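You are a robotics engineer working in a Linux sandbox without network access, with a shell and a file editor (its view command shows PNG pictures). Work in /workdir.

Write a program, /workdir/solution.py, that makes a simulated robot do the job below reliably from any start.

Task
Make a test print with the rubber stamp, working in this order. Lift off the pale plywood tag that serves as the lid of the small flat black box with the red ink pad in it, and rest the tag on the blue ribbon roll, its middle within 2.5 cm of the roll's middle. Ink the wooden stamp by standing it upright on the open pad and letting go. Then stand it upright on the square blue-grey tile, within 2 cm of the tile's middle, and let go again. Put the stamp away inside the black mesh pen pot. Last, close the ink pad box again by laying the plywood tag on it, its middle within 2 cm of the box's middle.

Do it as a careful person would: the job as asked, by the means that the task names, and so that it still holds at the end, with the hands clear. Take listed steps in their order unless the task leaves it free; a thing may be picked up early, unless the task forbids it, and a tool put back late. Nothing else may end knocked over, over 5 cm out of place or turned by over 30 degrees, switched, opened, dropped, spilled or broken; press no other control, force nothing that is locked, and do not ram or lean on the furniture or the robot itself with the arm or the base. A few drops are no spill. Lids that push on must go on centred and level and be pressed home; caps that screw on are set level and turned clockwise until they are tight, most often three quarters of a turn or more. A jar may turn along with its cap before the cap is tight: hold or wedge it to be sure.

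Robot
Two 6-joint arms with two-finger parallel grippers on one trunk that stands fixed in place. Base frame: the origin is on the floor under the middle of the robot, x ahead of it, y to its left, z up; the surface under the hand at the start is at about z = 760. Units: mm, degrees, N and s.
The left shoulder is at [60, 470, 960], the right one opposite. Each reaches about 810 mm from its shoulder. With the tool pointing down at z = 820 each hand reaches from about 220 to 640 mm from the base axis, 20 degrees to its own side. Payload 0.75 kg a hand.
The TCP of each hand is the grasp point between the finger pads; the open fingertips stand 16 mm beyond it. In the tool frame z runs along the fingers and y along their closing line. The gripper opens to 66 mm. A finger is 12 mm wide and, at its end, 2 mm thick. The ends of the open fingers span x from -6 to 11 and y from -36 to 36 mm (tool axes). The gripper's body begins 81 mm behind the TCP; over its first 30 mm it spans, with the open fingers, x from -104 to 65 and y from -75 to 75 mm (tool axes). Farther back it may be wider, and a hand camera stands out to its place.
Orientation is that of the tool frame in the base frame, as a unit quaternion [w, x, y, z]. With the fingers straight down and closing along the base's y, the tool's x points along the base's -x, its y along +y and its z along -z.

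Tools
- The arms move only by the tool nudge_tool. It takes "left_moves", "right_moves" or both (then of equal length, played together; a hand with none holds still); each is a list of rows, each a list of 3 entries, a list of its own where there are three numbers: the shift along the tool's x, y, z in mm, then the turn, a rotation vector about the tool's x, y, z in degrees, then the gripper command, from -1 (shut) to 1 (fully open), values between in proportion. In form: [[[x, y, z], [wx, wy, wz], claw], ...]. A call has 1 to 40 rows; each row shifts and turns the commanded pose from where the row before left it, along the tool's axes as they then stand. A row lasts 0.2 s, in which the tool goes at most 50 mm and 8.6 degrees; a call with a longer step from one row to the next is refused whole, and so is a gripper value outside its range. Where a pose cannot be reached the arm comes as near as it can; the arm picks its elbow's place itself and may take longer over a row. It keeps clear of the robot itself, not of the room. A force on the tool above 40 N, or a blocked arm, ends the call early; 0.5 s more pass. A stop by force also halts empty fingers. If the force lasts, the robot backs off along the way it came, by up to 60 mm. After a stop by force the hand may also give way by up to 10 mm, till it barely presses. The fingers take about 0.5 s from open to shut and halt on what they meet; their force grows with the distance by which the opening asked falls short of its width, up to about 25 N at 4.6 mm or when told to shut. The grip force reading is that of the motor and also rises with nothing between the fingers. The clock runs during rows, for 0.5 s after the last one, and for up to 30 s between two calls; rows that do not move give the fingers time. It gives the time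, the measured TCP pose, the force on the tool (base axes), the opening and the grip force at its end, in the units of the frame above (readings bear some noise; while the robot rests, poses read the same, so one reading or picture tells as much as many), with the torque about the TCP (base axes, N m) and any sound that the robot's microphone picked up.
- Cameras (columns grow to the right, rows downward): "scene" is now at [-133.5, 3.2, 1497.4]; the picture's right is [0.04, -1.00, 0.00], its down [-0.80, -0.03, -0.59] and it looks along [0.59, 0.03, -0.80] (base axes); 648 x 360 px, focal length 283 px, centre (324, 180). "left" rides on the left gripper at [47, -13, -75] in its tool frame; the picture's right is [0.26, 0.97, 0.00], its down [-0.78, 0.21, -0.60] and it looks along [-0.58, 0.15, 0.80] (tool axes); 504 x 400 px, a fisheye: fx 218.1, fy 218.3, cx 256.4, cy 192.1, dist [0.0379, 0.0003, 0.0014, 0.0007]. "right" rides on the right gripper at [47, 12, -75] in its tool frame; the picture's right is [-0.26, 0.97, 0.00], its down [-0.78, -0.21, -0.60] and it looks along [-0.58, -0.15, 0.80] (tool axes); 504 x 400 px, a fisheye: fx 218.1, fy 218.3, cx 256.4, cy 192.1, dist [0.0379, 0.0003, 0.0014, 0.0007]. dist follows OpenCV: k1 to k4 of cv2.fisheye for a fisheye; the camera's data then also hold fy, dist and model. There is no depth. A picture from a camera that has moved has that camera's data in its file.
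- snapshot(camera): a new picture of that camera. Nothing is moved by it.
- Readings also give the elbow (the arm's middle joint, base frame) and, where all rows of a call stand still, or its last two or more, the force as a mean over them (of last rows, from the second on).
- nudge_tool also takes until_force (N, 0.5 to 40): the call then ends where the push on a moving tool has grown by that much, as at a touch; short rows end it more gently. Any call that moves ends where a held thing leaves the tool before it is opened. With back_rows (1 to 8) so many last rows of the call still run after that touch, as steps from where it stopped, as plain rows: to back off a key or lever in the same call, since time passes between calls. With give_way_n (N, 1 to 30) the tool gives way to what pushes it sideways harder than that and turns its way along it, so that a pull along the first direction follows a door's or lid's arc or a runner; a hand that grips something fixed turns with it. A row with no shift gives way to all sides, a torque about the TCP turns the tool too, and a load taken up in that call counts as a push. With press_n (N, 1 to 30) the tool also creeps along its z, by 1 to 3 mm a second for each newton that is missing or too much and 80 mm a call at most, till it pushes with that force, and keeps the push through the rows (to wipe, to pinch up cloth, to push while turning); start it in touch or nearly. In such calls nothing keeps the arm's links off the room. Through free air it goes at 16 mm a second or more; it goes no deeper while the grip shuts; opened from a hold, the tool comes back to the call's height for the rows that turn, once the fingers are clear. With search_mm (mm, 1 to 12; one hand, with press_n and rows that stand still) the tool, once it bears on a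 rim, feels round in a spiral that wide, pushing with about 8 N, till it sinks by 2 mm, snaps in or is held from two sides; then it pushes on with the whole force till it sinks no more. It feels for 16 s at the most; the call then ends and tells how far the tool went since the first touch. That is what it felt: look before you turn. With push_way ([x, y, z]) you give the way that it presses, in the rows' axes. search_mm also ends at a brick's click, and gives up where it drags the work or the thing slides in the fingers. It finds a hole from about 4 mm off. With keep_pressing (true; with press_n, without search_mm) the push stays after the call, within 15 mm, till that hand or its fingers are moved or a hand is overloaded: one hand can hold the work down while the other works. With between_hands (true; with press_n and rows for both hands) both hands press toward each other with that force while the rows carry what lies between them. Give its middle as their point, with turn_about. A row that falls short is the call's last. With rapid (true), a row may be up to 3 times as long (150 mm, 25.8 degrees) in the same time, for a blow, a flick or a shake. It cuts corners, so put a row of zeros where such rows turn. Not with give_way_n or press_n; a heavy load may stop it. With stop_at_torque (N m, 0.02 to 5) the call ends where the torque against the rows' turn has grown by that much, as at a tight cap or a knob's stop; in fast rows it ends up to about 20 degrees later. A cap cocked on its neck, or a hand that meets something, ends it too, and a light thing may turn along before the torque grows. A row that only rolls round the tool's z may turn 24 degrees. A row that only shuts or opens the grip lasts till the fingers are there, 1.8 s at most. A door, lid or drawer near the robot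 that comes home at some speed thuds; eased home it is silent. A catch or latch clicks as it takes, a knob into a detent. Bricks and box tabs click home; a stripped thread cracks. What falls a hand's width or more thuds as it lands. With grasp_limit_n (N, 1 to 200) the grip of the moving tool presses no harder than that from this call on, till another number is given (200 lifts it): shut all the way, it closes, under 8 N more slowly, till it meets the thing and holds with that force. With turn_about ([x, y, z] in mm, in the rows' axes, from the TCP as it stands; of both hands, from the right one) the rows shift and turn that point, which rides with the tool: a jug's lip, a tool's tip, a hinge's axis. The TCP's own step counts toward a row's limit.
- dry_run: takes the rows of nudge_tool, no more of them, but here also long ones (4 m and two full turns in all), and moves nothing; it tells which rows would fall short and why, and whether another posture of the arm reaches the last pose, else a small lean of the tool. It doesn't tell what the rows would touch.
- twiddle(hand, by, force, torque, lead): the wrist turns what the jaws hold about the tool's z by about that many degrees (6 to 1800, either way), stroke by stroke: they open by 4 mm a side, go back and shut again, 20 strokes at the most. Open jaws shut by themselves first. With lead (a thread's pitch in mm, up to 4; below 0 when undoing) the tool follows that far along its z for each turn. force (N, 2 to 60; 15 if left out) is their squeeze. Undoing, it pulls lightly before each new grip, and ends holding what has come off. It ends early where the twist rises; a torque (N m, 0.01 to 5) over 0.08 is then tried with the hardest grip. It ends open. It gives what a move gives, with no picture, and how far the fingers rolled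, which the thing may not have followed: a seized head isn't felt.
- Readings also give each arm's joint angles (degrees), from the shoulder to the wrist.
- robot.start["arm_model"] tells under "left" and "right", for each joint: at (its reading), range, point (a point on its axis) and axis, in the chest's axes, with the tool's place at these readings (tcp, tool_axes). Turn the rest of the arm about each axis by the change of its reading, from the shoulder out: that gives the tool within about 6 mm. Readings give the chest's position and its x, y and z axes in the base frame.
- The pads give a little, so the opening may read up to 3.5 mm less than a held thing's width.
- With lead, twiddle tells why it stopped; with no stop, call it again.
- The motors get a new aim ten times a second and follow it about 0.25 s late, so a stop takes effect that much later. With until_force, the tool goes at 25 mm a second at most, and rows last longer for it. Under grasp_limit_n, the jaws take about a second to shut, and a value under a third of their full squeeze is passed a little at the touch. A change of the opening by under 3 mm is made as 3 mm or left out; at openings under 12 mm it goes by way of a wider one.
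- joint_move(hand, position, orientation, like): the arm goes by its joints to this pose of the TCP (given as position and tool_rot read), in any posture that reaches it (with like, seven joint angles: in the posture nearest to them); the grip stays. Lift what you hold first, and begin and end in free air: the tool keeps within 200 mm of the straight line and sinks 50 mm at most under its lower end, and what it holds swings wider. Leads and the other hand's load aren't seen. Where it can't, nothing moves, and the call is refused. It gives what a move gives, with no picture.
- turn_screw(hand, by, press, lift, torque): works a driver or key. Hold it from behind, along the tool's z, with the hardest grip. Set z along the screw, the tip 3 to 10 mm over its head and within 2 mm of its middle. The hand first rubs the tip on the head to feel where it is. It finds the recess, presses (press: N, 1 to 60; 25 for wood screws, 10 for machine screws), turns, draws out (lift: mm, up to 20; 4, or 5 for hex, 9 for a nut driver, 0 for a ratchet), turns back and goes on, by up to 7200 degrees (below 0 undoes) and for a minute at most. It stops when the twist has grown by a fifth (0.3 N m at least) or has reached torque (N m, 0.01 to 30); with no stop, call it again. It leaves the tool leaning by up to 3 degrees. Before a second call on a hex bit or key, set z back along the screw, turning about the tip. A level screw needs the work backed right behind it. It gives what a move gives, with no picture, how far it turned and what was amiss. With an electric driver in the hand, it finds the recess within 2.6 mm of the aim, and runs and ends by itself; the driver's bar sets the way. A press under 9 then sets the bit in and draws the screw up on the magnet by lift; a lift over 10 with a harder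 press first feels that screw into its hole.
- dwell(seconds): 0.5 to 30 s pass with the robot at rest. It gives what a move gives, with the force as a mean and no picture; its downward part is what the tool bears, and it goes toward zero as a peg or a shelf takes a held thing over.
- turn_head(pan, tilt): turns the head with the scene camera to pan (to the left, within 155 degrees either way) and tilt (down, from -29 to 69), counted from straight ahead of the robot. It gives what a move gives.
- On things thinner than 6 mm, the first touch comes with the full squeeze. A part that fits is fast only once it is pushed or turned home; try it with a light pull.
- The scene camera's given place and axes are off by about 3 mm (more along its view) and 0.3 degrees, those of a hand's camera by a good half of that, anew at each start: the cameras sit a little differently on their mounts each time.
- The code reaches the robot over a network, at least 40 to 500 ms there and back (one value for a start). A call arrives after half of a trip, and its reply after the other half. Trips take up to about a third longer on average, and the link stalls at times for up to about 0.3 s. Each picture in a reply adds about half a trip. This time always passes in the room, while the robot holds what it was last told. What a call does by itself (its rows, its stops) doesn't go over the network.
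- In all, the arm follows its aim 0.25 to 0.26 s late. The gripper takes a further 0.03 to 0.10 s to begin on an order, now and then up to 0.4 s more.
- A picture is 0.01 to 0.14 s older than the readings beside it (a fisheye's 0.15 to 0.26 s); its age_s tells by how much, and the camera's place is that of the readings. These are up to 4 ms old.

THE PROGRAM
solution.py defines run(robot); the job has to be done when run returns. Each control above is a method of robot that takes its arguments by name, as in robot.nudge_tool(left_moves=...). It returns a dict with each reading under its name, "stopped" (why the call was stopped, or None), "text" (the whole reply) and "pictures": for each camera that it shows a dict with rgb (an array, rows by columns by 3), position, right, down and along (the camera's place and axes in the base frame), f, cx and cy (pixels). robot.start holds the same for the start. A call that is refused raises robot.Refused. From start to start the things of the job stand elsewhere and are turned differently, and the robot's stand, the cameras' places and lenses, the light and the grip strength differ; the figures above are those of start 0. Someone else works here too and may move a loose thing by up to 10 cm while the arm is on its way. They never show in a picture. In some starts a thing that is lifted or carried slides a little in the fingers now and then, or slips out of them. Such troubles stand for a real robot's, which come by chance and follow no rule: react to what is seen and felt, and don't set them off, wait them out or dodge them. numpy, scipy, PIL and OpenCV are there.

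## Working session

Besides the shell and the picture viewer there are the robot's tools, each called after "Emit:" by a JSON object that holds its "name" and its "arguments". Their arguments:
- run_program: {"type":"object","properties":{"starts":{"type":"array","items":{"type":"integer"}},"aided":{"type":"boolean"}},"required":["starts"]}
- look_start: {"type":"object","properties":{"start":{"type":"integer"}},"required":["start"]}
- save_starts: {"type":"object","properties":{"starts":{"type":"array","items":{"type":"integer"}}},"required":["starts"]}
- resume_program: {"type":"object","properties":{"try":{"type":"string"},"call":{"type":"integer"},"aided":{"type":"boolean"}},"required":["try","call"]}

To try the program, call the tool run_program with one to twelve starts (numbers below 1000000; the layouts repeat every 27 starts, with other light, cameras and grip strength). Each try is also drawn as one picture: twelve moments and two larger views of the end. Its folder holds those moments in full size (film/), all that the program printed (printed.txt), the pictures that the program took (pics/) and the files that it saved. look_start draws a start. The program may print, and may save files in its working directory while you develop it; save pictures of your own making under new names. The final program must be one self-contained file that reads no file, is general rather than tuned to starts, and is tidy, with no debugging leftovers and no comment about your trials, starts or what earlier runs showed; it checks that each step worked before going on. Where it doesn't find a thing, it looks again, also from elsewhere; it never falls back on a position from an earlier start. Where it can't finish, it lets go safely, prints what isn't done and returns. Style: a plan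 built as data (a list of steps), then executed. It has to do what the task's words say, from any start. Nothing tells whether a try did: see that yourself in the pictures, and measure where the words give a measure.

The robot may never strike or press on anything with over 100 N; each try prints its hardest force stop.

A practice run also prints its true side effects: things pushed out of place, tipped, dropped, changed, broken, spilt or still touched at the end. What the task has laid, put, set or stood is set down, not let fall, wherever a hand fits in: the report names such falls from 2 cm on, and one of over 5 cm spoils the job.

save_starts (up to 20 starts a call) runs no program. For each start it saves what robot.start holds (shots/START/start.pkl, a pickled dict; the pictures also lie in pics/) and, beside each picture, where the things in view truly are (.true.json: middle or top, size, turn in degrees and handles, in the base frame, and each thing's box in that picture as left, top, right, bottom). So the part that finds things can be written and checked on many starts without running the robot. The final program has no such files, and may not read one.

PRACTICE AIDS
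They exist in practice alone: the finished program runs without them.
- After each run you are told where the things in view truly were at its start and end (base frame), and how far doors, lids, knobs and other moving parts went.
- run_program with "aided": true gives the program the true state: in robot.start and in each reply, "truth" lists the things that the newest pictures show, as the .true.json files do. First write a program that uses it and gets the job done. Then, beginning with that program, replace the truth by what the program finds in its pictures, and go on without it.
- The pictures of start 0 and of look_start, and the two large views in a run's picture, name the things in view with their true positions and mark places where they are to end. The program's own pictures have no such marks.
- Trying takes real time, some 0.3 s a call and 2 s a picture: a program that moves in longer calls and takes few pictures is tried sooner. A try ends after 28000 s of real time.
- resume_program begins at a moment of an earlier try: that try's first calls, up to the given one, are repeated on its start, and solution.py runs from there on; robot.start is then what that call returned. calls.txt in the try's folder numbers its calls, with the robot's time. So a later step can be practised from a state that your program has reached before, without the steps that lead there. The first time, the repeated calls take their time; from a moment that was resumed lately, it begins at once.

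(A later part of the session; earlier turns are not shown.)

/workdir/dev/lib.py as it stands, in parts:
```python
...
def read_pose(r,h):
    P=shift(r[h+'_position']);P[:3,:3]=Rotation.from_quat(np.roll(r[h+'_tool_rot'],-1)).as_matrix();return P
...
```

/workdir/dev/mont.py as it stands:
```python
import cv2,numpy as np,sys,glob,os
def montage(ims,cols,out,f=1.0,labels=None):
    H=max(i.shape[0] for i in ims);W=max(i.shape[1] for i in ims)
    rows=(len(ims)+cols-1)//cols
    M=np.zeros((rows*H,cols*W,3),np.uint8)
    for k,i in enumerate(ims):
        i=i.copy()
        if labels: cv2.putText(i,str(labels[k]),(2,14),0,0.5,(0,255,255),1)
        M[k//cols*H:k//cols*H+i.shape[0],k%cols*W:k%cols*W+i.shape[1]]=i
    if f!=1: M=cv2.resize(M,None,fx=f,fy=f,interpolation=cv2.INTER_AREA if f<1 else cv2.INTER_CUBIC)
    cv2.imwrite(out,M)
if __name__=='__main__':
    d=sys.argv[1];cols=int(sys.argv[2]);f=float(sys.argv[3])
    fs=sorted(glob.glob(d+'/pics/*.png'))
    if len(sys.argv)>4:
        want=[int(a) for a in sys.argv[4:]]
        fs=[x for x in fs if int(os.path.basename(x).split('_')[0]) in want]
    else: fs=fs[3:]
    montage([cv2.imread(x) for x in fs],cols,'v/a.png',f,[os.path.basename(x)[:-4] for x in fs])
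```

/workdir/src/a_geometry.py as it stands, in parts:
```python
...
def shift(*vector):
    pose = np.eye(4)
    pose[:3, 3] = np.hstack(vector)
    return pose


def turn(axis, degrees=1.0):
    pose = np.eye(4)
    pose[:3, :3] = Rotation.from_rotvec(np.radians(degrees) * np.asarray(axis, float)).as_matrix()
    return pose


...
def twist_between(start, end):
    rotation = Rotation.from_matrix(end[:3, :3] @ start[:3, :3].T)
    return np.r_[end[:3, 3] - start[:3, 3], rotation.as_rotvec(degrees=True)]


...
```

Emit:
{"name": "run_program", "arguments": {"starts": [0], "aided": true}}

```text
start 0: the program ran to its end; ended at 372 s after 278 calls; force stops 0; side effects: none; picture: runs/008_start0/film.png
truly, at the start (base frame, mm): plywood gift tag middle [430.0, -100.0, 776.0], turned 0.0 degrees; ribbon roll middle [288.0, 43.0, 772.0], turned 159.0 degrees; rubber stamp middle [397.0, -252.0, 792.0], turned -90.0 degrees; ink pad middle [430.0, -100.0, 767.0], turned 0.0 degrees; drip tile middle [493.0, -249.0, 763.0], turned -180.0 degrees; pen pot middle [300.0, 149.0, 809.0], turned -162.0 degrees; ribbon end middle [261.0, 35.0, 773.0], its own corners [[261.0, 53.0, 760.0], [267.0, 17.0, 760.0], [268.0, 17.0, 785.0], [261.0, 53.0, 785.0]], 18% lying open; ribbon offcut middle [576.0, -348.0, 761.0], its own corners [[560.0, -338.0, 762.0], [566.0, -358.0, 762.0], [590.0, -353.0, 761.0], [588.0, -345.0, 761.0]], 100% lying open; sponge middle [545.0, -430.0, 776.0]; hot glue stick middle [658.0, -445.0, 767.0], turned 0.0 degrees; hot glue stick middle [672.0, -445.0, 767.0], turned 0.0 degrees; glue stick tray middle [680.0, -445.0, 768.0], turned -90.0 degrees; hot glue stick middle [686.0, -445.0, 767.0], turned 0.0 degrees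; flower heart middle [526.0, 329.0, 766.0], turned -7.0 degrees; ribbon flower middle [618.0, 94.0, 775.0], turned -90.0 degrees
truly, at the end (base frame, mm): plywood gift tag middle [428.0, -102.0, 776.0], turned 3.0 degrees; ribbon roll middle [288.0, 40.0, 772.0], turned 161.0 degrees; rubber stamp middle [297.0, 152.0, 796.0], turned 28.0 degrees; ink pad middle [427.0, -102.0, 767.0], turned 1.0 degrees; drip tile middle [491.0, -250.0, 763.0], turned 180.0 degrees; pen pot middle [294.0, 155.0, 809.0], turned -162.0 degrees; glued petal middle [589.0, 488.0, 954.0], its own corners [[596.0, 496.0, 949.0], [581.0, 498.0, 963.0], [579.0, 481.0, 962.0], [595.0, 479.0, 949.0]], 82% lying open; glued petal middle [597.0, 485.0, 965.0], its own corners [[600.0, 493.0, 958.0], [593.0, 493.0, 977.0], [593.0, 477.0, 977.0], [600.0, 477.0, 958.0]], 44% lying open; sponge middle [545.0, -430.0, 776.0]; glued petal middle [605.0, 511.0, 954.0], its own corners [[615.0, 508.0, 949.0], [608.0, 523.0, 962.0], [593.0, 516.0, 962.0], [600.0, 501.0, 949.0]], 83% lying open; flower heart middle [526.0, 329.0, 766.0], turned -7.0 degrees; finished flower middle [621.0, 485.0, 868.0], turned -90.0 degrees; glued petal middle [636.0, 485.0, 967.0], its own corners [[633.0, 477.0, 959.0], [639.0, 477.0, 979.0], [638.0, 493.0, 979.0], [633.0, 493.0, 959.0]], 38% lying open; ribbon offcut middle [576.0, -348.0, 761.0], its own corners [[560.0, -338.0, 762.0], [566.0, -358.0, 762.0], [590.0, -353.0, 761.0], [588.0, -345.0, 761.0]], 100% lying open; flower heart middle [566.0, 298.0, 766.0], turned 0.0 degrees; ribbon end middle [262.0, 30.0, 773.0], its own corners [[261.0, 49.0, 760.0], [268.0, 13.0, 760.0], [269.0, 13.0, 785.0], [261.0, 49.0, 785.0]], 15% lying open
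Done: lift the tag off the box and rest it on the ribbon roll
Done: ink the stamp by standing it on the pad
Done: stand the stamp on the tile
Done: put the stamp into the pen pot
Done: close the box with the tag
```

View /workdir/runs/008_start0/film.png

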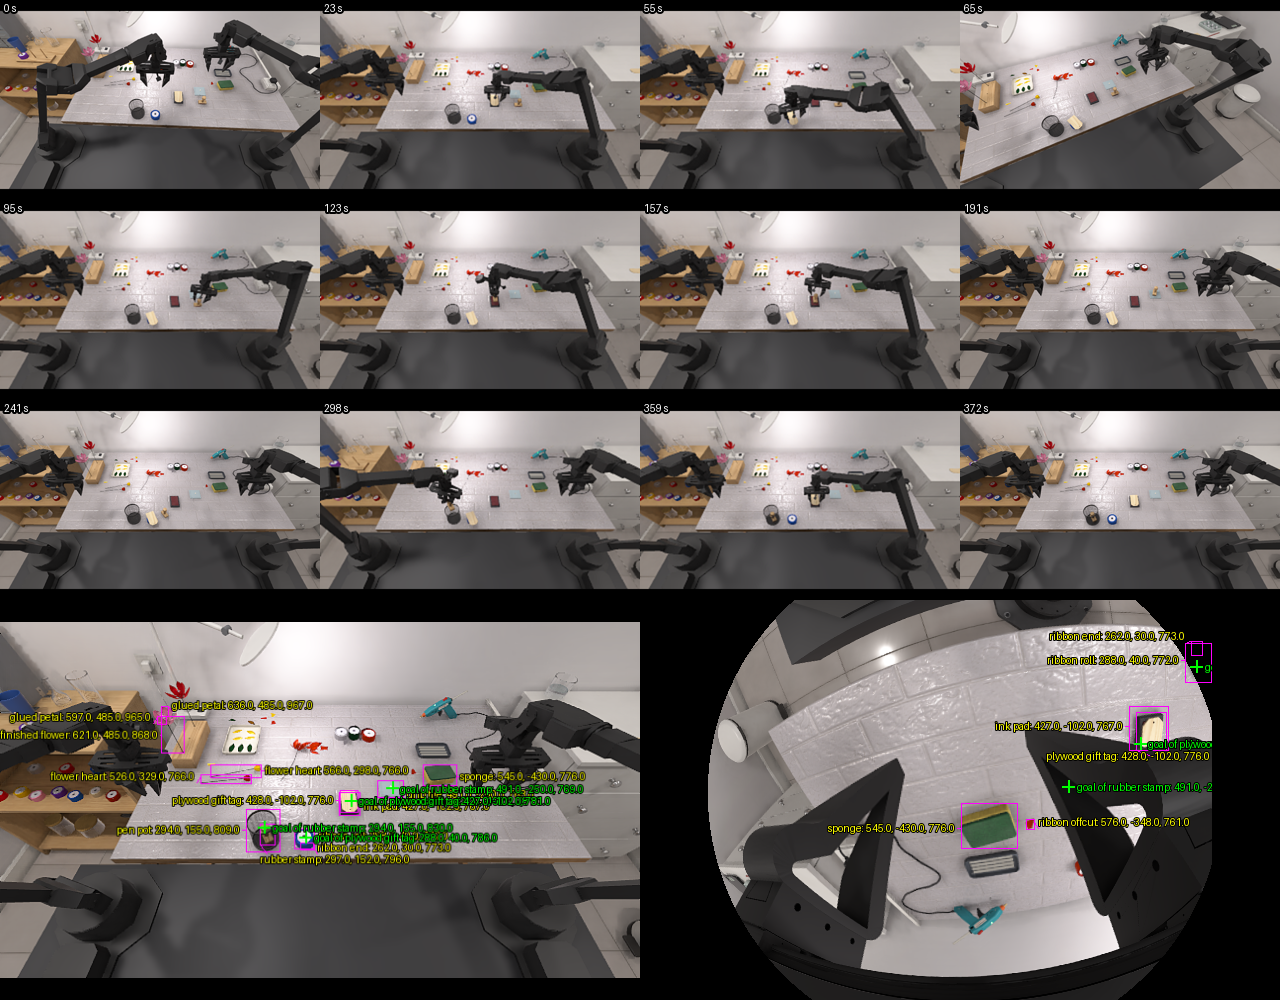

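```bash
cd /workdir && cat runs/008_start0/dbg.txt | cut -c1-230
```

```text
[2] calib fing:98/148 [ 46.3 -13.2 -74.4]
[4] calib fing:99/148 [ 46.6  13.5 -76.6]
[6] survey ribb [292.8  50.9 760. ] y2 l0 | tile [ 497. -239.  760.] y1 l0 | pen  [304.8 157.5 760. ] y2 l0 | tag [432.9 -91.8 775. ] y-1 l0 | ink  [432.9 -90.7 760. ] y1 l0 | stam [ 401.8 -243.2  760. ] y96 l0
[6] PLAN right tag -> ribbon roll cost 0.0 grasp [-19.5   0.   15. ] lean 0 [ 0.  0. 25.] y15 l0
[7]   grip 58 58.0 [ 299.1 -399.8  998.6]
[9]  look right tag ribb:0/0 tile:45/46 pen :0/0 tag:175/177 ink :141/195 stam:105/153 err [ 5.1 11.5  0.2 -2.7 -2.  -0.3] [432.8 -90.6 775. ] y0 l0
[11]   settle [-1.2 -0.6 -3.1 -0.1 -0.7  0.1]
[12]  look right tag ribb:0/0 tile:0/0 pen :0/0 tag:176/177 ink :107/155 stam:123/164 err [ 4.1 12.3 -0.4 -3.4 -2.  -0.2] [432.9 -89.7 775. ] y-0 l0
[15]   settle [ 0.6 -0.8 -1.1 -0.4 -0.2  0. ]
[20]   lower [ 0.2  1.1 -0.1  0.1 -0.8  0. ] lead [4.5 1.6 6.9]
[21]  look right tag ribb:0/0 tile:0/0 pen :0/0 tag:176/177 ink :67/128 stam:101/123 err [ 3.6 12.3 -0.4 -3.3 -1.5 -0.2] [433.1 -89.3 775. ] y-0 l0
[22]   grip 0 48.9 [413.  -88.6 789.8]
[25]  load tag:123/162 gap 48.9 grasp [-19.9  -0.5  14.8] z [ -1.6   1.6 -57.3]
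[25]  look right ribbon roll ribb:111/112 pen :39/138 ink :27/60 err [ 7.3 15.7 -1.3 -3.  -2.5 -0.5] [293.2  55.1 760. ] y3 l0
[26]   settle [  1.4  -1.3 -14.4  -1.5  -0.2  -0.1]
[28]   settle [ 0.2  0.5  1.  -1.6 -0.1 -0.1]
[35]   lower [-0.3  0.9 -0.8 -0.2 -0.8 -0.1] lead [3.6 0.7 4.7]
[37]   lower [ 0.3  1.7  7.2  0.1 -0.9 -0.1] lead [4.1 3.4 9.6]
[38]   grip 62.0 61.9 [273.3  46.7 796.3]
[40]  look right tag ribb:16/17 pen :6/27 ink :0/0 tag:171/177 err [ 7.3 16.  -0.9 -2.4 -2.9 -0.8] [293.2  54.5 785. ] y22 l1
[46] survey ribb [297.1  52.7 760. ] y3 l0 | tile [ 496.2 -238.8  760. ] y1 l0 | pen  [304.9 157.6 760. ] y2 l0 | ink  [430.2 -95.8 760. ] y2 l0 | stam [ 400.5 -244.   759.9] y89 l0 | tag [290.7  48.4 785. ] y22 l1
[48] survey ribb [293.8  54.  760. ] y3 l0 | tile [ 496.8 -239.2  760. ] y1 l0 | pen  [305.3 157.5 760. ] y2 l0 | ink  [430.2 -96.1 760. ] y2 l0 | stam [ 401.9 -244.6  759.9] y89 l0 | tag [290.6  48.1 785. ] y22 l1
[48] PLAN right stamp -> ink pad box cost 0.4 grasp [-0.9 -3.4 57.5] lean 0 [ 0.  0. 15.] y180 l0
[49]   grip 50 49.0 [ 300.2 -399.   997.6]
[51]  look right stamp tile:93/93 ink :233/311 stam:101/123 err [ 1.3 12.3  5.6 -4.3 -2.2 -0.6] [ 400.8 -242.5  759.9] y91 l0
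[53]   settle [-0.6 -0.8 -4.4 -0.1 -0.  -0.1]
[54]  look right stamp ribb:0/0 tile:127/127 ink :114/244 stam:99/131 tag:0/0 err [ 0.6 12.6  5.4 -4.  -2.2 -0.5] [ 399.9 -241.5  759.9] y91 l0
[56]   settle [ 1.  -0.1  1.   0.4 -0.5 -0. ]
[60]   lower [-1.  -0.4 -0.9  0.3 -0.5 -0.2] lead [3.1 1.  6. ]
[61]  look right stamp ribb:0/0 tile:127/127 ink :58/154 stam:77/132 tag:0/0 err [ 0.4 12.3  3.2 -3.6 -2.4 -0.6] [ 399.7 -241.3  760. ] y91 l0
[63]   settle [ 0.8 -0.9  7.6 -0.5  0.6  0. ]
[64]  look right stamp ribb:0/0 tile:125/125 ink :162/269 stam:96/122 tag:0/0 err [ 0.9 12.7  5.8 -4.4 -2.1 -0.6] [ 400.  -242.1  760. ] y91 l0
[67]   settle [-0.5 -0.  -0.9  0.3 -0.6 -0. ]
[71]   lower [ 0.9 -0.1 -0.3  0.3 -0.7 -0. ] lead [2.8 2.8 6.8]
[72]  look right stamp ribb:0/0 tile:129/129 ink :70/162 stam:81/133 tag:0/0 err [ 0.2 11.6  3.1 -3.3 -2.4 -0.7] [ 399.5 -241.6  760. ] y90 l0
[76]   settle [-0.8  0.6 -0.   0.3 -0.7 -0.1]
[77]  look right stamp ribb:0/0 tile:127/127 ink :125/259 stam:101/133 tag:0/0 err [ 0.5 12.9  5.2 -4.1 -2.3 -0.7] [ 399.8 -241.7  760. ] y91 l0
[79]   settle [-0.3 -0.6 -1.   0.4 -0.3  0.1]
[83]   lower [ 1.4 -0.1  0.1  0.5 -0.7 -0. ] lead [4.  1.8 7.4]
[84]  look right stamp ribb:0/0 tile:130/130 ink :66/163 stam:85/134 tag:0/0 err [ 0.1 12.1  3.6 -3.5 -2.2 -0.8] [ 399.6 -241.3  760. ] y91 l0
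[85]   grip 0 22.0 [ 400.8 -243.6  815.2]
[88]  load stam:87/112 gap 22.0 grasp [-1.1 -5.8 51. ] z [  0.5   2.8 -57.2]
[88]  look right ink pad box ribb:20/26 tile:81/83 ink :179/251 tag:47/47 err [ 2.7 13.7  1.1 -3.2 -2.8 -0.5] [430.4 -92.7 760.1] y2 l0
[89]   settle [ 0.8 -0.4  0.1 -0.  -0.4 -0.4]
[90]  load stam:93/110 gap 21.8 grasp [-1.1 -5.6 51.1] z [  0.3   3.1 -57.2]
[90]  look right ink pad box ribb:0/0 tile:68/69 ink :181/242 tag:0/0 err [ 4.3 12.5  0.1 -2.6 -2.6 -0.4] [430.8 -92.9 760.1] y2 l0
[93]   settle [-0.3 -0.2 -2.8  0.1 -0.4  0.1]
[98]   lower [-1.4 -0.7 -1.2  0.2 -0.5 -0. ] lead [ 1.9 -0.2  5.8]
[100]   lower [-0.8 -0.1  7.7  0.3 -0.5  0.1] lead [ 0.4 -0.5 10. ]
[101]   grip 37.0 36.9 [431.5 -88.3 824.9]
[103]  look right stamp ribb:0/0 tile:92/95 ink :232/293 tag:0/0 stam:111/121 err [ 3.5 12.8  1.4 -2.8 -2.9 -0.5] [430.  -94.7 775. ] y-177 l1
[105] survey ribb [293.5  51.3 760. ] y3 l0 | tile [ 496.9 -239.2  759.9] y0 l0 | pen  [305.3 157.5 760. ] y2 l0 | ink  [430.8 -95.1 760.1] y2 l0 | tag [290.6  48.1 785. ] y22 l1 | stam [434.9 -98.  775. ] y-177 l1
[106] survey ribb [292.4  53.7 760. ] y3 l0 | tile [ 496.6 -239.8  759.9] y-0 l0 | pen  [305.3 157.5 760. ] y2 l0 | ink  [430.9 -95.1 760.1] y2 l0 | tag [290.6  48.1 785. ] y22 l1 | stam [435.4 -98.1 775. ] y-177 l1
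[106] PLAN right stamp -> tile cost 0.0 grasp [-3.4  0.9 57.5] lean 0 [0. 0. 6.] y165 l0
[107]   grip 50 49.7 [ 302.5 -399.1  998.3]
[109]  look right stamp ribb:0/0 tile:59/71 ink :335/342 tag:0/0 stam:119/120 err [ 4.3 11.6 -0.  -3.1 -2.6 -0.8] [430.8 -96.1 775. ] y-178 l1
[111]   settle [-1.4 -1.2 -3.9 -0.2 -0.4 -0. ]
[112]  look right stamp ribb:0/0 tile:25/25 pen :0/0 ink :243/250 tag:0/0 stam:114/128 err [ 5.3 12.1  0.6 -2.8 -2.2 -0.4] [431.7 -95.7 775. ] y-179 l1
[116]   settle [-0.5 -0.5 -1.9 -0.1 -0.3  0.1]
[121]   lower [ 1.1  0.9 -1.   0.2 -0.7 -0. ] lead [1.5 1.9 5.8]
[122]  look right stamp ribb:0/0 tile:15/17 pen :0/0 ink :212/237 tag:0/0 stam:128/134 err [ 5.9 12.   0.3 -2.8 -1.8 -0.2] [431.9 -95.4 774.9] y-179 l1
[123]   grip 0 23.1 [435.1 -96.6 830. ]
[126]  load stam:92/111 gap 23.1 grasp [-4.   0.9 55.6] z [ -0.8  -0.3 -57.3]
[126]  look right tile tile:122/126 ink :0/0 err [ 4.9  7.4  3.4 -3.2 -1.5 -0.2] [ 498.2 -242.   759.9] y1 l0
[127]   settle [ 0.5 -1.7  8.  -0.5  0.8 -0. ]
[128]  load stam:102/111 gap 23.1 grasp [-4.4  1.2 54.8] z [ -0.3  -0.6 -57.3]
[128]  look right tile tile:144/148 ink :0/0 err [ 4.9  7.8  3.7 -3.3 -1.3 -0.2] [ 498.2 -242.2  759.9] y1 l0
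[133]   settle [-2.3 -1.2 -1.8  0.   0.   0.2]
[139]   lower [ 3.4  1.5  1.4  0.3 -0.8  0.1] lead [3.4 3.  9.2]
[139]   lower [ 3.4  1.5 11.4  0.3 -0.8  0.1] lead [3.4 3.  9.2]
[140]   grip 37.0 37.1 [ 501.8 -244.6  821.7]
[142]  look right stamp tile:169/173 ink :0/0 stam:99/102 err [ 3.9  7.1  3.3 -3.6 -0.5 -0.2] [ 500.8 -241.2  766. ] y166 l0
[144] survey ribb [292.7  53.8 760. ] y3 l0 | tile [ 493.7 -241.4  759.9] y0 l0 | pen  [305.3 157.5 760. ] y2 l0 | ink  [429.9 -96.3 760.1] y2 l0 | tag [290.7  48.1 785. ] y22 l1 | stam [ 497.9 -237.4  766. ] y166 l0
[145] survey ribb [292.9  53.7 760. ] y3 l0 | tile [ 493.3 -241.2  759.9] y0 l0 | pen  [305.3 157.5 760. ] y2 l0 | ink  [429.8 -96.3 760.1] y2 l0 | tag [290.6  48.2 785. ] y22 l1 | stam [ 497.3 -237.3  766. ] y166 l0
[145] PLAN right stamp -> None cost 0.1 grasp [-3.  -1.8 57.5] lean 0 [330. -25. 760.] y-150 l0
[146]   grip 50 49.8 [ 302.1 -398.7  998.9]
[148]  look right stamp tile:188/189 ink :199/247 stam:103/112 err [ 2.7 10.   4.1 -3.8 -0.5 -0.5] [ 499.6 -238.9  766. ] y167 l0
[150]   settle [ 0.5  0.3 -3.   0.2 -0.1 -0.1]
[151]  look right stamp tile:171/178 ink :137/189 stam:113/124 err [ 1.6  8.5  3.4 -3.3 -0.5 -0.3] [ 499.5 -239.2  766. ] y166 l0
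[153]   settle [-0.8 -0.2 -1.4  0.1  0.1 -0.1]
[158]   lower [ 1.6  1.6  0.2  0.3 -0.6  0.1] lead [3.  3.3 7.7]
[159]  look right stamp tile:142/153 ink :67/144 stam:112/127 err [ 1.3  9.5  2.2 -3.  -0.3 -0.4] [ 498.9 -238.1  766. ] y166 l0
[160]   grip 0 22.4 [ 502.8 -236.9  822.2]
[163]  load stam:109/118 gap 22.8 grasp [-5.2 -3.2 54. ] z [  0.3  -0.3 -57.3]
[163]  look right None ribb:30/30 tile:33/34 pen :0/0 ink :319/379 tag:86/86 err [ 1.8 12.9 -1.2 -1.9 -3.1 -0.5] 
[164]   settle [-1.3 -0.  -0.7 -0.4 -0.5 -0.1]
[165]  load stam:100/118 gap 22.8 grasp [-5.1 -3.3 54.2] z [  0.2  -0.1 -57.3]
[165]  look right None ribb:20/20 tile:0/0 pen :0/0 ink :292/379 tag:63/65 err [ 1.4 12.3 -1.7 -1.8 -3.6 -0.5] 
[168]   settle [ 0.7  0.4 -1.4 -0.4 -0.5  0. ]
[173]   lower [-0.8 -0.3 -0.2  0.1 -0.7 -0.1] lead [2.2 0.4 6.4]
[175]   lower [-0.7 -0.   6.3  0.1 -0.7 -0.1] lead [ 1.1  0.4 10. ]
[176]   grip 37.0 36.8 [330.4 -21.3 810.7]
[178]  look right stamp ribb:12/12 tile:38/40 pen :0/0 ink :321/379 tag:52/53 stam:87/113 err [ 1.5 11.7 -0.5 -2.2 -3.  -0.8] [328.7 -25.4 760. ] y-150 l1
[180] survey ribb [289.   53.3 760. ] y2 l0 | tile [ 494.7 -241.1  759.8] y-1 l0 | pen  [305.2 157.5 760. ] y2 l0 | ink  [429.9 -96.3 760.2] y2 l0 | tag [290.6  48.1 785. ] y22 l1 | stam [330.5 -29.5 760. ] y-149 l1
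[180] PLAN left stamp -> pen pot cost 0.2 grasp [-1.6  1.6 58. ] lean 10 [ 0.  0. 16.] y-150 l0
[181]   grip 50 50.1 [ 298.6  401.1 1001.8]
[183]  look left stamp ribb:25/68 pen :106/168 ink :124/149 tag:131/135 stam:89/124 err [ 7.8 14.7  2.2 -0.4 -0.   1.2] [332.1 -27.5 759.9] y-152 l1
[184]   settle [-0.7 -0.2  0.1 -0.   0.1  0.4]
[185]  look left stamp ribb:33/33 pen :42/73 ink :129/215 tag:120/120 stam:79/137 err [ 5.6 13.   1.   0.5 -1.   1.1] [330.7 -26.5 759.9] y-148 l1
[190]   settle [ 1.  -1.6  3.8 -0.3 -0.1  0.1]
[191]   lower [ 1.2 -2.8 13.8 -0.6 -0.2  0.1] lead [ 2.3 -3.3 10.2]
[192]  look left stamp ribb:33/33 pen :37/60 ink :108/193 tag:115/118 stam:75/140 err [ 5.6 12.9  1.1  0.6 -1.   1.1] [330.8 -26.6 759.9] y-148 l1
[193]   settle [ 0.2  1.7 11.8  1.6  0.8  0. ]
[194]  look left stamp ribb:34/49 pen :49/96 ink :116/166 tag:130/133 stam:102/134 err [ 5.8 13.8  1.6  0.1 -0.7  1.2] [331.6 -26.2 759.9] y-151 l1
[196]   settle [ 0.1  0.4  0.3 -0.2 -0.1 -0.1]
[203]   lower [-1.2  0.3 -2.3 -0.3 -0.1 -0.1] lead [-1.  -2.1  6.3]
[204]  look left stamp ribb:33/34 pen :15/27 ink :111/214 tag:102/108 stam:106/150 err [ 6.1 13.1  0.5  0.7 -0.6  1.1] [331.  -26.4 759.9] y-149 l1
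[206]   settle [ 0.8 -1.5  5.9  0.8  0.4 -0.2]
[207]  look left stamp ribb:37/37 pen :48/84 ink :132/185 tag:126/127 stam:88/136 err [ 6.3 13.2  0.7  0.8 -0.9  1.2] [331.2 -26.5 759.9] y-151 l1
[212]   settle [ 1.5 -1.7  5.7  0.1  0.1  0.2]
[217]   lower [-0.7  1.5  0.4 -0.5  0.1  0.2] lead [ 0.7 -0.7  7.7]
[218]  look left stamp ribb:30/32 pen :21/38 ink :111/208 tag:108/112 stam:109/148 err [ 5.9 12.6  0.5  0.8 -0.7  1.2] [330.8 -26.6 759.9] y-149 l1
[219]   grip 0 23.1 [332.4 -24.9 819.4]
[222]  load stam:112/130 gap 23.1 grasp [-1.7  1.8 56.4] z [ -4.9   5.8 -56.8]
[222]  look left pen pot ribb:30/38 pen :176/234 tag:159/160 err [ 7.7 12.7 -0.1  1.3 -0.8  1.1] [303.5 157.9 760. ] y2 l0
[223]   settle [-0.4  0.7 -0.1  0.4  0.7  0.1]
[224]  load stam:108/129 gap 23.1 grasp [-2.   2.2 56. ] z [ -4.7   5.6 -56.8]
[224]  look left pen pot ribb:32/36 pen :168/235 tag:158/162 err [ 7.6 12.3 -0.4  1.4 -0.7  1.2] [303.3 157.9 760. ] y-1 l0
[226]   settle [-0.2 -0.1  4.3 -0.1 -0.   0.1]
[231]   lower [ 0.2 -0.5 -0.2 -0.8 -0.4  0.1] lead [ 0.8 -2.9  7. ]
[232]  load stam:102/130 gap 23.1 grasp [-1.4  1.7 56.9] z [ -5.1   6.  -56.8]
[232]  look left pen pot ribb:45/45 pen :140/234 tag:149/160 err [ 6.4 12.2 -0.7  1.1 -0.4  1.2] [303.3 158.1 760. ] y-4 l0
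[233]   settle [-0.2  0.2  0.1 -0.8 -0.3  0.5]
[238]   lower [-0.1  0.1  3.5 -1.  -0.5  0.1] lead [ 1.  -4.2  9.6]
[239]   grip 31.0 27.3 [304.3 158.9 837.4]
[241]  look left pen pot ribb:43/43 pen :187/294 tag:155/156 stam:118/122 err [ 8.4 10.8 -0.9  1.3 -0.4  1. ] [298.7 162.6 760. ] y-4 l0
[243] survey ribb [292.2  49.9 760. ] y-3 l0 | tile [ 494.7 -240.9  759.8] y-1 l0 | pen  [298.4 163.3 760. ] y-4 l0 | ink  [429.7 -96.3 760.2] y2 l0 | tag [290.6  48.2 785. ] y22 l1 | stam [306.3 161.6 760. ] y-152 l1
[244] survey ribb [292.2  49.9 760. ] y-3 l0 | tile [ 494.9 -241.3  759.8] y-1 l0 | pen  [298.6 163.4 760. ] y-4 l0 | ink  [429.7 -96.3 760.2] y2 l0 | tag [290.6  48.1 785. ] y22 l1 | stam [306.5 161.9 760. ] y-152 l1
[244] PLAN right tag -> ink pad box cost 0.0 grasp [-19.5   0.   15. ] lean 0 [ 0.  0. 15.] y0 l0
[245]   grip 58 57.7 [ 299.2 -399.3 1002.1]
[247]  look right tag ribb:29/42 pen :35/69 ink :25/28 tag:171/177 stam:7/8 err [ 4.2 11.1 -0.2 -2.  -3.3 -1.1] [290.6  49.2 785. ] y22 l1
[249]   settle [-0.2 -0.9 -3.3 -0.4 -0.9 -0.2]
[250]  look right tag ribb:19/19 pen :6/22 ink :0/0 tag:172/177 stam:0/0 err [ 3.9 11.4 -0.2 -1.5 -3.2 -1. ] [290.3  50.1 785. ] y22 l1
[255]   settle [-1.6 -1.3 -3.7 -0.9 -0.2  0. ]
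[260]   lower [ 1.5  1.1  0.4  0.  -0.6  0.1] lead [3.  2.2 5.7]
[261]  look right tag ribb:24/25 pen :0/0 ink :0/0 tag:151/177 stam:0/0 err [ 4.1 11.1  0.  -1.6 -2.9 -1. ] [290.5  50.2 785. ] y21 l1
[262]   grip 0 48.9 [273.4  42.9 800.4]
[265]  load tag:160/163 gap 48.9 grasp [-17.3  -0.1  15.1] z [ -0.7  -0.2 -57.3]
[265]  look right ink pad box ribb:0/0 tile:0/0 pen :0/0 ink :92/99 stam:0/0 err [ 4.2  8.7  0.7 -2.1 -3.1 -1. ] [431.7 -96.2 760.2] y1 l0
[266]   settle [ 0.3  0.4 12.3 -0.3 -0.4  0.1]
[268]   settle [-0.3 -0.8 -1.5  0.1 -0.5  0.1]
[271]   lower [-0.3 -1.4  0.3 -0.2 -0.3  0.1] lead [ 0.1 -0.4  5.5]
[273]   lower [ 0.4 -0.2  8.5 -0.1 -0.4  0.1] lead [ 0.4 -0.9  9.9]
[274]   grip 62.0 62.3 [414.5 -96.4 791.2]
[276]  look right tag ribb:0/0 tile:7/9 pen :0/0 ink :150/234 stam:0/0 tag:175/177 err [ 5.5  8.2 -1.  -2.5 -2.1 -0.6] [432.5 -94.6 775. ] y2 l0
[278] survey ribb [292.9  47.2 760. ] y-3 l0 | tile [ 494.5 -240.9  759.8] y-1 l0 | pen  [298.5 163.3 760. ] y-5 l0 | ink  [430.3 -94.2 760.2] y1 l0 | stam [306.8 162.1 760. ] y-152 l1 | tag [431. -94. 775.] y2 l0
```

```bash
cd /workdir && cat > dev/pics.py <<'E'
import sys,pickle,cv2,numpy as np,glob
sys.path.insert(0,'/workdir/dev')
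from mont import montage
d=glob.glob('runs/'+sys.argv[1]+'*')[0] if not sys.argv[1].startswith('runs') else sys.argv[1]
st,L=pickle.load(open(d+'/log.pkl','rb'));cols=int(sys.argv[2]);f=float(sys.argv[3]);ims=[];lab=[]
for k in map(int,sys.argv[4:]):
    for p in L[k-1][2]['pictures'].values():
        im=cv2.imdecode(p['rgb'],1)[...,::-1]
        if im.shape[1]>600: im=cv2.resize(im[60:260,198:450],None,fx=2,fy=2,interpolation=cv2.INTER_CUBIC)
        ims.append(np.ascontiguousarray(im));lab.append(k)
montage(ims,cols,'v/a.png',f,lab)
E
python dev/pics.py 008_start0 4 0.9 21 25 88 103 142 222 232 241 244 265 276 106
cat > dev/rows.py <<'E'
import sys
exec(open('dev/lib.py').read())
d=glob.glob('runs/'+sys.argv[1]+'*')[0]
st,L=pickle.load(open(d+'/log.pkl','rb'));a,b=int(sys.argv[2]),int(sys.argv[3])
aim={h:read_pose(st,h) for h in ('left','right')};prev=None
for i,(n,k,r) in enumerate(L,1):
    if n!='nudge_tool':
        if a<=i<=b: print(i,n,k)
        continue
    for h in aim:
        if h+'_moves' in k:
            old=aim[h]
            for t,w,c in k[h+'_moves']: aim[h]=aim[h]@shift(t)@turn(w)
            R=read_pose(r,h)
            if a<=i<=b: print(i,h[0],len(k[h+'_moves']),'daim',(aim[h]-old)[:3,3].round(1),'dread',(R-prev)[:3,3].round(1),'lead',twist_between(aim[h],R).round(1),'z',R[2,3],'gap',r[h+'_finger_gap'],'F',r[h+'_contact_force'],r['stopped'] or '')
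            prev=R
            if r['stopped']: aim[h]=R
E
python dev/rows.py 008_start0 26 38; python dev/rows.py 008_start0 129 140;  python dev/rows.py 008_start0 186 191; python dev/rows.py 008_start0 233 240
```

```text
26 r 7 daim [-40.2   1.7 -17.7] dread [-38.8   0.4 -32.1] lead [  3.3  -3.2 -12.9  -1.5  -0.2  -0. ] z 814.7 gap 48.9 F [2.9, 5.3, -2.3] 
27 r 2 daim [-1.4  1.3  4.4] dread [-2.1 -1.   0.1] lead [  2.6  -5.5 -17.2  -1.9  -0.    0. ] z 814.8 gap 48.9 F [1.1, 0.6, -4.6] 
28 r 2 daim [0.7 2.3 1.1] dread [0.9 2.8 5.3] lead [  2.9  -5.  -13.   -1.6  -0.1  -0. ] z 820.1 gap 48.9 F [-5.1, -14.0, -4.7] 
29 r 3 daim [-0.2 -0.4 -9. ] dread [ 0.9  2.4 -0.9] lead [ 3.9 -2.2 -4.8 -0.9 -0.4 -0.1] z 819.2 gap 48.9 F [6.8, 13.6, 2.7] 
30 r 3 daim [-0.9 -2.3 -8.1] dread [-0.9 -1.8 -5.5] lead [ 3.9 -1.7 -2.2 -0.8 -0.5 -0.1] z 813.7 gap 48.9 F [4.5, 8.3, 2.3] 
31 r 2 daim [-0.2 -0.9 -4. ] dread [-0.2 -0.1 -3.3] lead [ 3.9 -0.9 -1.5 -0.6 -0.6 -0.2] z 810.4 gap 48.9 F [5.9, 10.2, 3.9] 
32 r 2 daim [-0.  -0.8 -4. ] dread [-0.2 -0.5 -1.5] lead [ 3.7 -0.6  1.  -0.6 -0.6 -0.2] z 808.9 gap 48.9 F [4.7, 10.5, 2.7] 
33 r 2 daim [ 0.1 -0.1 -4. ] dread [ 0.3  0.9 -0.6] lead [ 3.9  0.4  4.4 -0.2 -0.8 -0.1] z 808.3 gap 48.9 F [2.4, 6.8, 4.0] 
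34 r 2 daim [-0.  -0.4 -4. ] dread [-0.1 -0.1 -2.9] lead [ 3.9  0.7  5.5 -0.1 -0.8 -0.1] z 805.4 gap 48.9 F [2.6, 6.1, 5.0] 
35 r 2 daim [-0.  -0.4 -2.3] dread [-0.3 -0.4 -3.1] lead [ 3.6  0.7  4.7 -0.2 -0.8 -0.1] z 802.3 gap 48.9 F [0.0, 0.0, 5.5] 
36 r 2 daim [ 0.2 -0.7 -4. ] dread [ 0.5  0.6 -1.6] lead [ 3.8  2.   7.1  0.  -0.8 -0.1] z 800.7 gap 49.0 F [5.5, 11.7, 10.7] 
37 r 2 daim [-0.2 -1.2 -2.9] dread [ 0.1  0.2 -0.4] lead [ 4.1  3.4  9.6  0.1 -0.8 -0.1] z 800.3 gap 48.9 F [5.9, 14.1, 14.1] 
38 r 6 daim [0.  0.  8.6] dread [-1.5 -3.4 -2.7] lead [ 2.6  0.  -1.7 -0.6 -0.5 -0.1] z 797.6 gap 61.9 F [-5.2, -12.5, 0.3] 
129 r 4 daim [ -0.3   0.7 -19.1] dread [ 4.4  4.1 -6.7] lead [ 3.1  2.   6.6  0.2 -0.6  0.1] z 847.4 gap 23.1 F [3.8, 1.5, 6.1] 
130 r 3 daim [ -4.7  -3.4 -12.4] dread [ -4.   -2.  -11.6] lead [ 3.8  3.5  7.4  0.3 -0.7  0.2] z 835.8 gap 23.1 F [4.6, 2.7, 5.6] 
131 r 2 daim [-0.7 -1.4 -0.8] dread [-2.4 -1.9 -3.7] lead [ 2.1  3.   4.6  0.2 -0.5  0.2] z 832.1 gap 23.1 F [5.8, 3.6, 4.4] 
132 r 2 daim [1.7 0.5 2.9] dread [ 0.  -0.4 -0.2] lead [ 0.4  2.1  1.5  0.1 -0.5  0.2] z 831.9 gap 23.1 F [-5.6, -2.4, -0.1] 
133 r 2 daim [1.7 0.9 3.1] dread [-0.6 -0.3  1.3] lead [-2.   0.9 -0.3  0.   0.   0.2] z 833.2 gap 23.1 F [-15.7, -6.5, -1.5] 
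134 r 2 daim [ 1.9  0.9 -6.2] dread [ 1.2  0.7 -2.9] lead [-2.6  0.7  3.   0.   0.1  0.2] z 830.3 gap 23.1 F [-17.4, -7.8, 2.5] 
135 r 2 daim [ 0.9  0.4 -4. ] dread [ 1.4  0.4 -3.7] lead [-2.1  0.7  3.3 -0.1  0.   0.2] z 826.6 gap 23.1 F [-12.8, -6.4, 2.7] 
136 r 2 daim [-0.2  0.1 -4. ] dread [ 1.   0.5 -3.6] lead [-0.9  1.1  3.7 -0.  -0.1  0.2] z 823.0 gap 23.1 F [-8.7, -4.1, 4.1] 
137 r 2 daim [-0.4 -0.1 -4. ] dread [ 1.4  0.4 -1.5] lead [ 0.9  1.7  6.2  0.1 -0.5  0.1] z 821.5 gap 23.1 F [-0.9, -0.2, 5.0] 
138 r 2 daim [-0.8 -0.2 -2.5] dread [ 0.5  0.5 -1. ] lead [ 2.2  2.4  7.8  0.3 -0.7  0.1] z 820.5 gap 23.1 F [8.8, 2.6, 10.5] 
139 r 2 daim [-1.  -0.4 -1.5] dread [ 0.2  0.2 -0.1] lead [ 3.4  3.   9.2  0.3 -0.8  0.1] z 820.4 gap 23.1 F [10.4, 3.3, 12.7] 
140 r 6 daim [ 0.  -0.   8.2] dread [-3.8 -1.7 -2.4] lead [-0.4  1.3 -1.4 -0.   0.3  0.2] z 818.0 gap 37.1 F [11.2, 3.7, 1.3] 
186 l 3 daim [ 1.5  3.  -8.9] dread [ 1.9 -0.9 -4.9] lead [ 1.2 -3.3  8.2 -0.6 -0.3 -0.3] z 839.0 gap 50.1 F [2.5, -5.8, 4.7] 
187 l 2 daim [-0.4  3.9 -4. ] dread [ -1.3   5.9 -11.5] lead [ 0.3 -1.3  0.8 -0.  -0.1 -0.2] z 827.5 gap 50.1 F [5.3, -11.5, 2.7] 
188 l 2 daim [ 0.9 -2.   7.5] dread [-0.2  1.1  2.5] lead [-0.8  1.8 -4.2  0.4  0.1 -0.1] z 830.0 gap 50.1 F [-7.0, 14.6, -3.2] 
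189 l 2 daim [ 1.1 -3.1  5. ] dread [ 2.1 -4.   9.7] lead [ 0.2  0.8  0.5 -0.1 -0.1  0.1] z 839.7 gap 50.1 F [-9.1, 18.8, -1.5] 
190 l 2 daim [-1.   0.9 -4.7] dread [ 0.  -0.7 -0.9] lead [ 1.3 -0.8  4.3 -0.3 -0.1  0.1] z 838.8 gap 50.1 F [-1.3, 3.4, 1.4] 
191 l 3 daim [ -0.8   1.3 -13.8] dread [ 0.2 -1.2 -8. ] lead [ 2.3 -3.3 10.2 -0.6 -0.2  0.1] z 830.8 gap 50.1 F [2.5, -4.4, 5.4] 
233 l 3 daim [ 0.1  0.8 -8.6] dread [-0.1  1.  -8.5] lead [ 0.5 -2.7  7.1 -0.8 -0.3  0.5] z 863.8 gap 23.1 F [1.0, -1.9, 6.0] 
234 l 4 daim [  0.2  -0.1 -22.1] dread [  0.8  -1.3 -21.3] lead [ 1.1 -3.8  7.9 -0.8 -0.3  0.1] z 842.5 gap 23.1 F [1.7, -1.5, 5.6] 
235 l 2 daim [-0.4  0.9 -2.1] dread [-0.1  0.4 -1.7] lead [ 1.5 -4.3  8.3 -0.9 -0.4  0.2] z 840.8 gap 23.1 F [1.4, -2.2, 6.6] 
236 l 2 daim [-0.4  0.6 -1.7] dread [-0.6  0.4 -1.9] lead [ 1.2 -4.5  8.1 -0.9 -0.4  0.1] z 838.9 gap 23.1 F [2.4, -2.0, 6.1] 
237 l 2 daim [ 0.   0.1 -1.9] dread [-0.4  0.6 -1.3] lead [ 0.8 -4.   8.7 -0.9 -0.4  0.1] z 837.6 gap 23.1 F [1.6, -2.1, 7.2] 
238 l 2 daim [ 0.2 -0.1 -1.3] dread [ 0.4 -0.2 -0.4] lead [ 1.  -4.2  9.6 -1.  -0.5  0.1] z 837.2 gap 23.1 F [1.5, -0.6, 10.6] 
239 l 6 daim [ 0.  -0.   8.6] dread [-0.8  1.6  0.9] lead [ 0.2 -2.6  1.9 -0.5 -0.1  0.4] z 838.1 gap 27.3 F [4.5, -6.7, 0.9] 
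240 l 8 daim [ 0.2 -2.6 66.9] dread [-2.7  3.4 55.5] lead [-2.7  3.4 -9.5  1.   0.8  0.2] z 893.6 gap 30.6 F [-0.3, -0.5, -9.1] 
```

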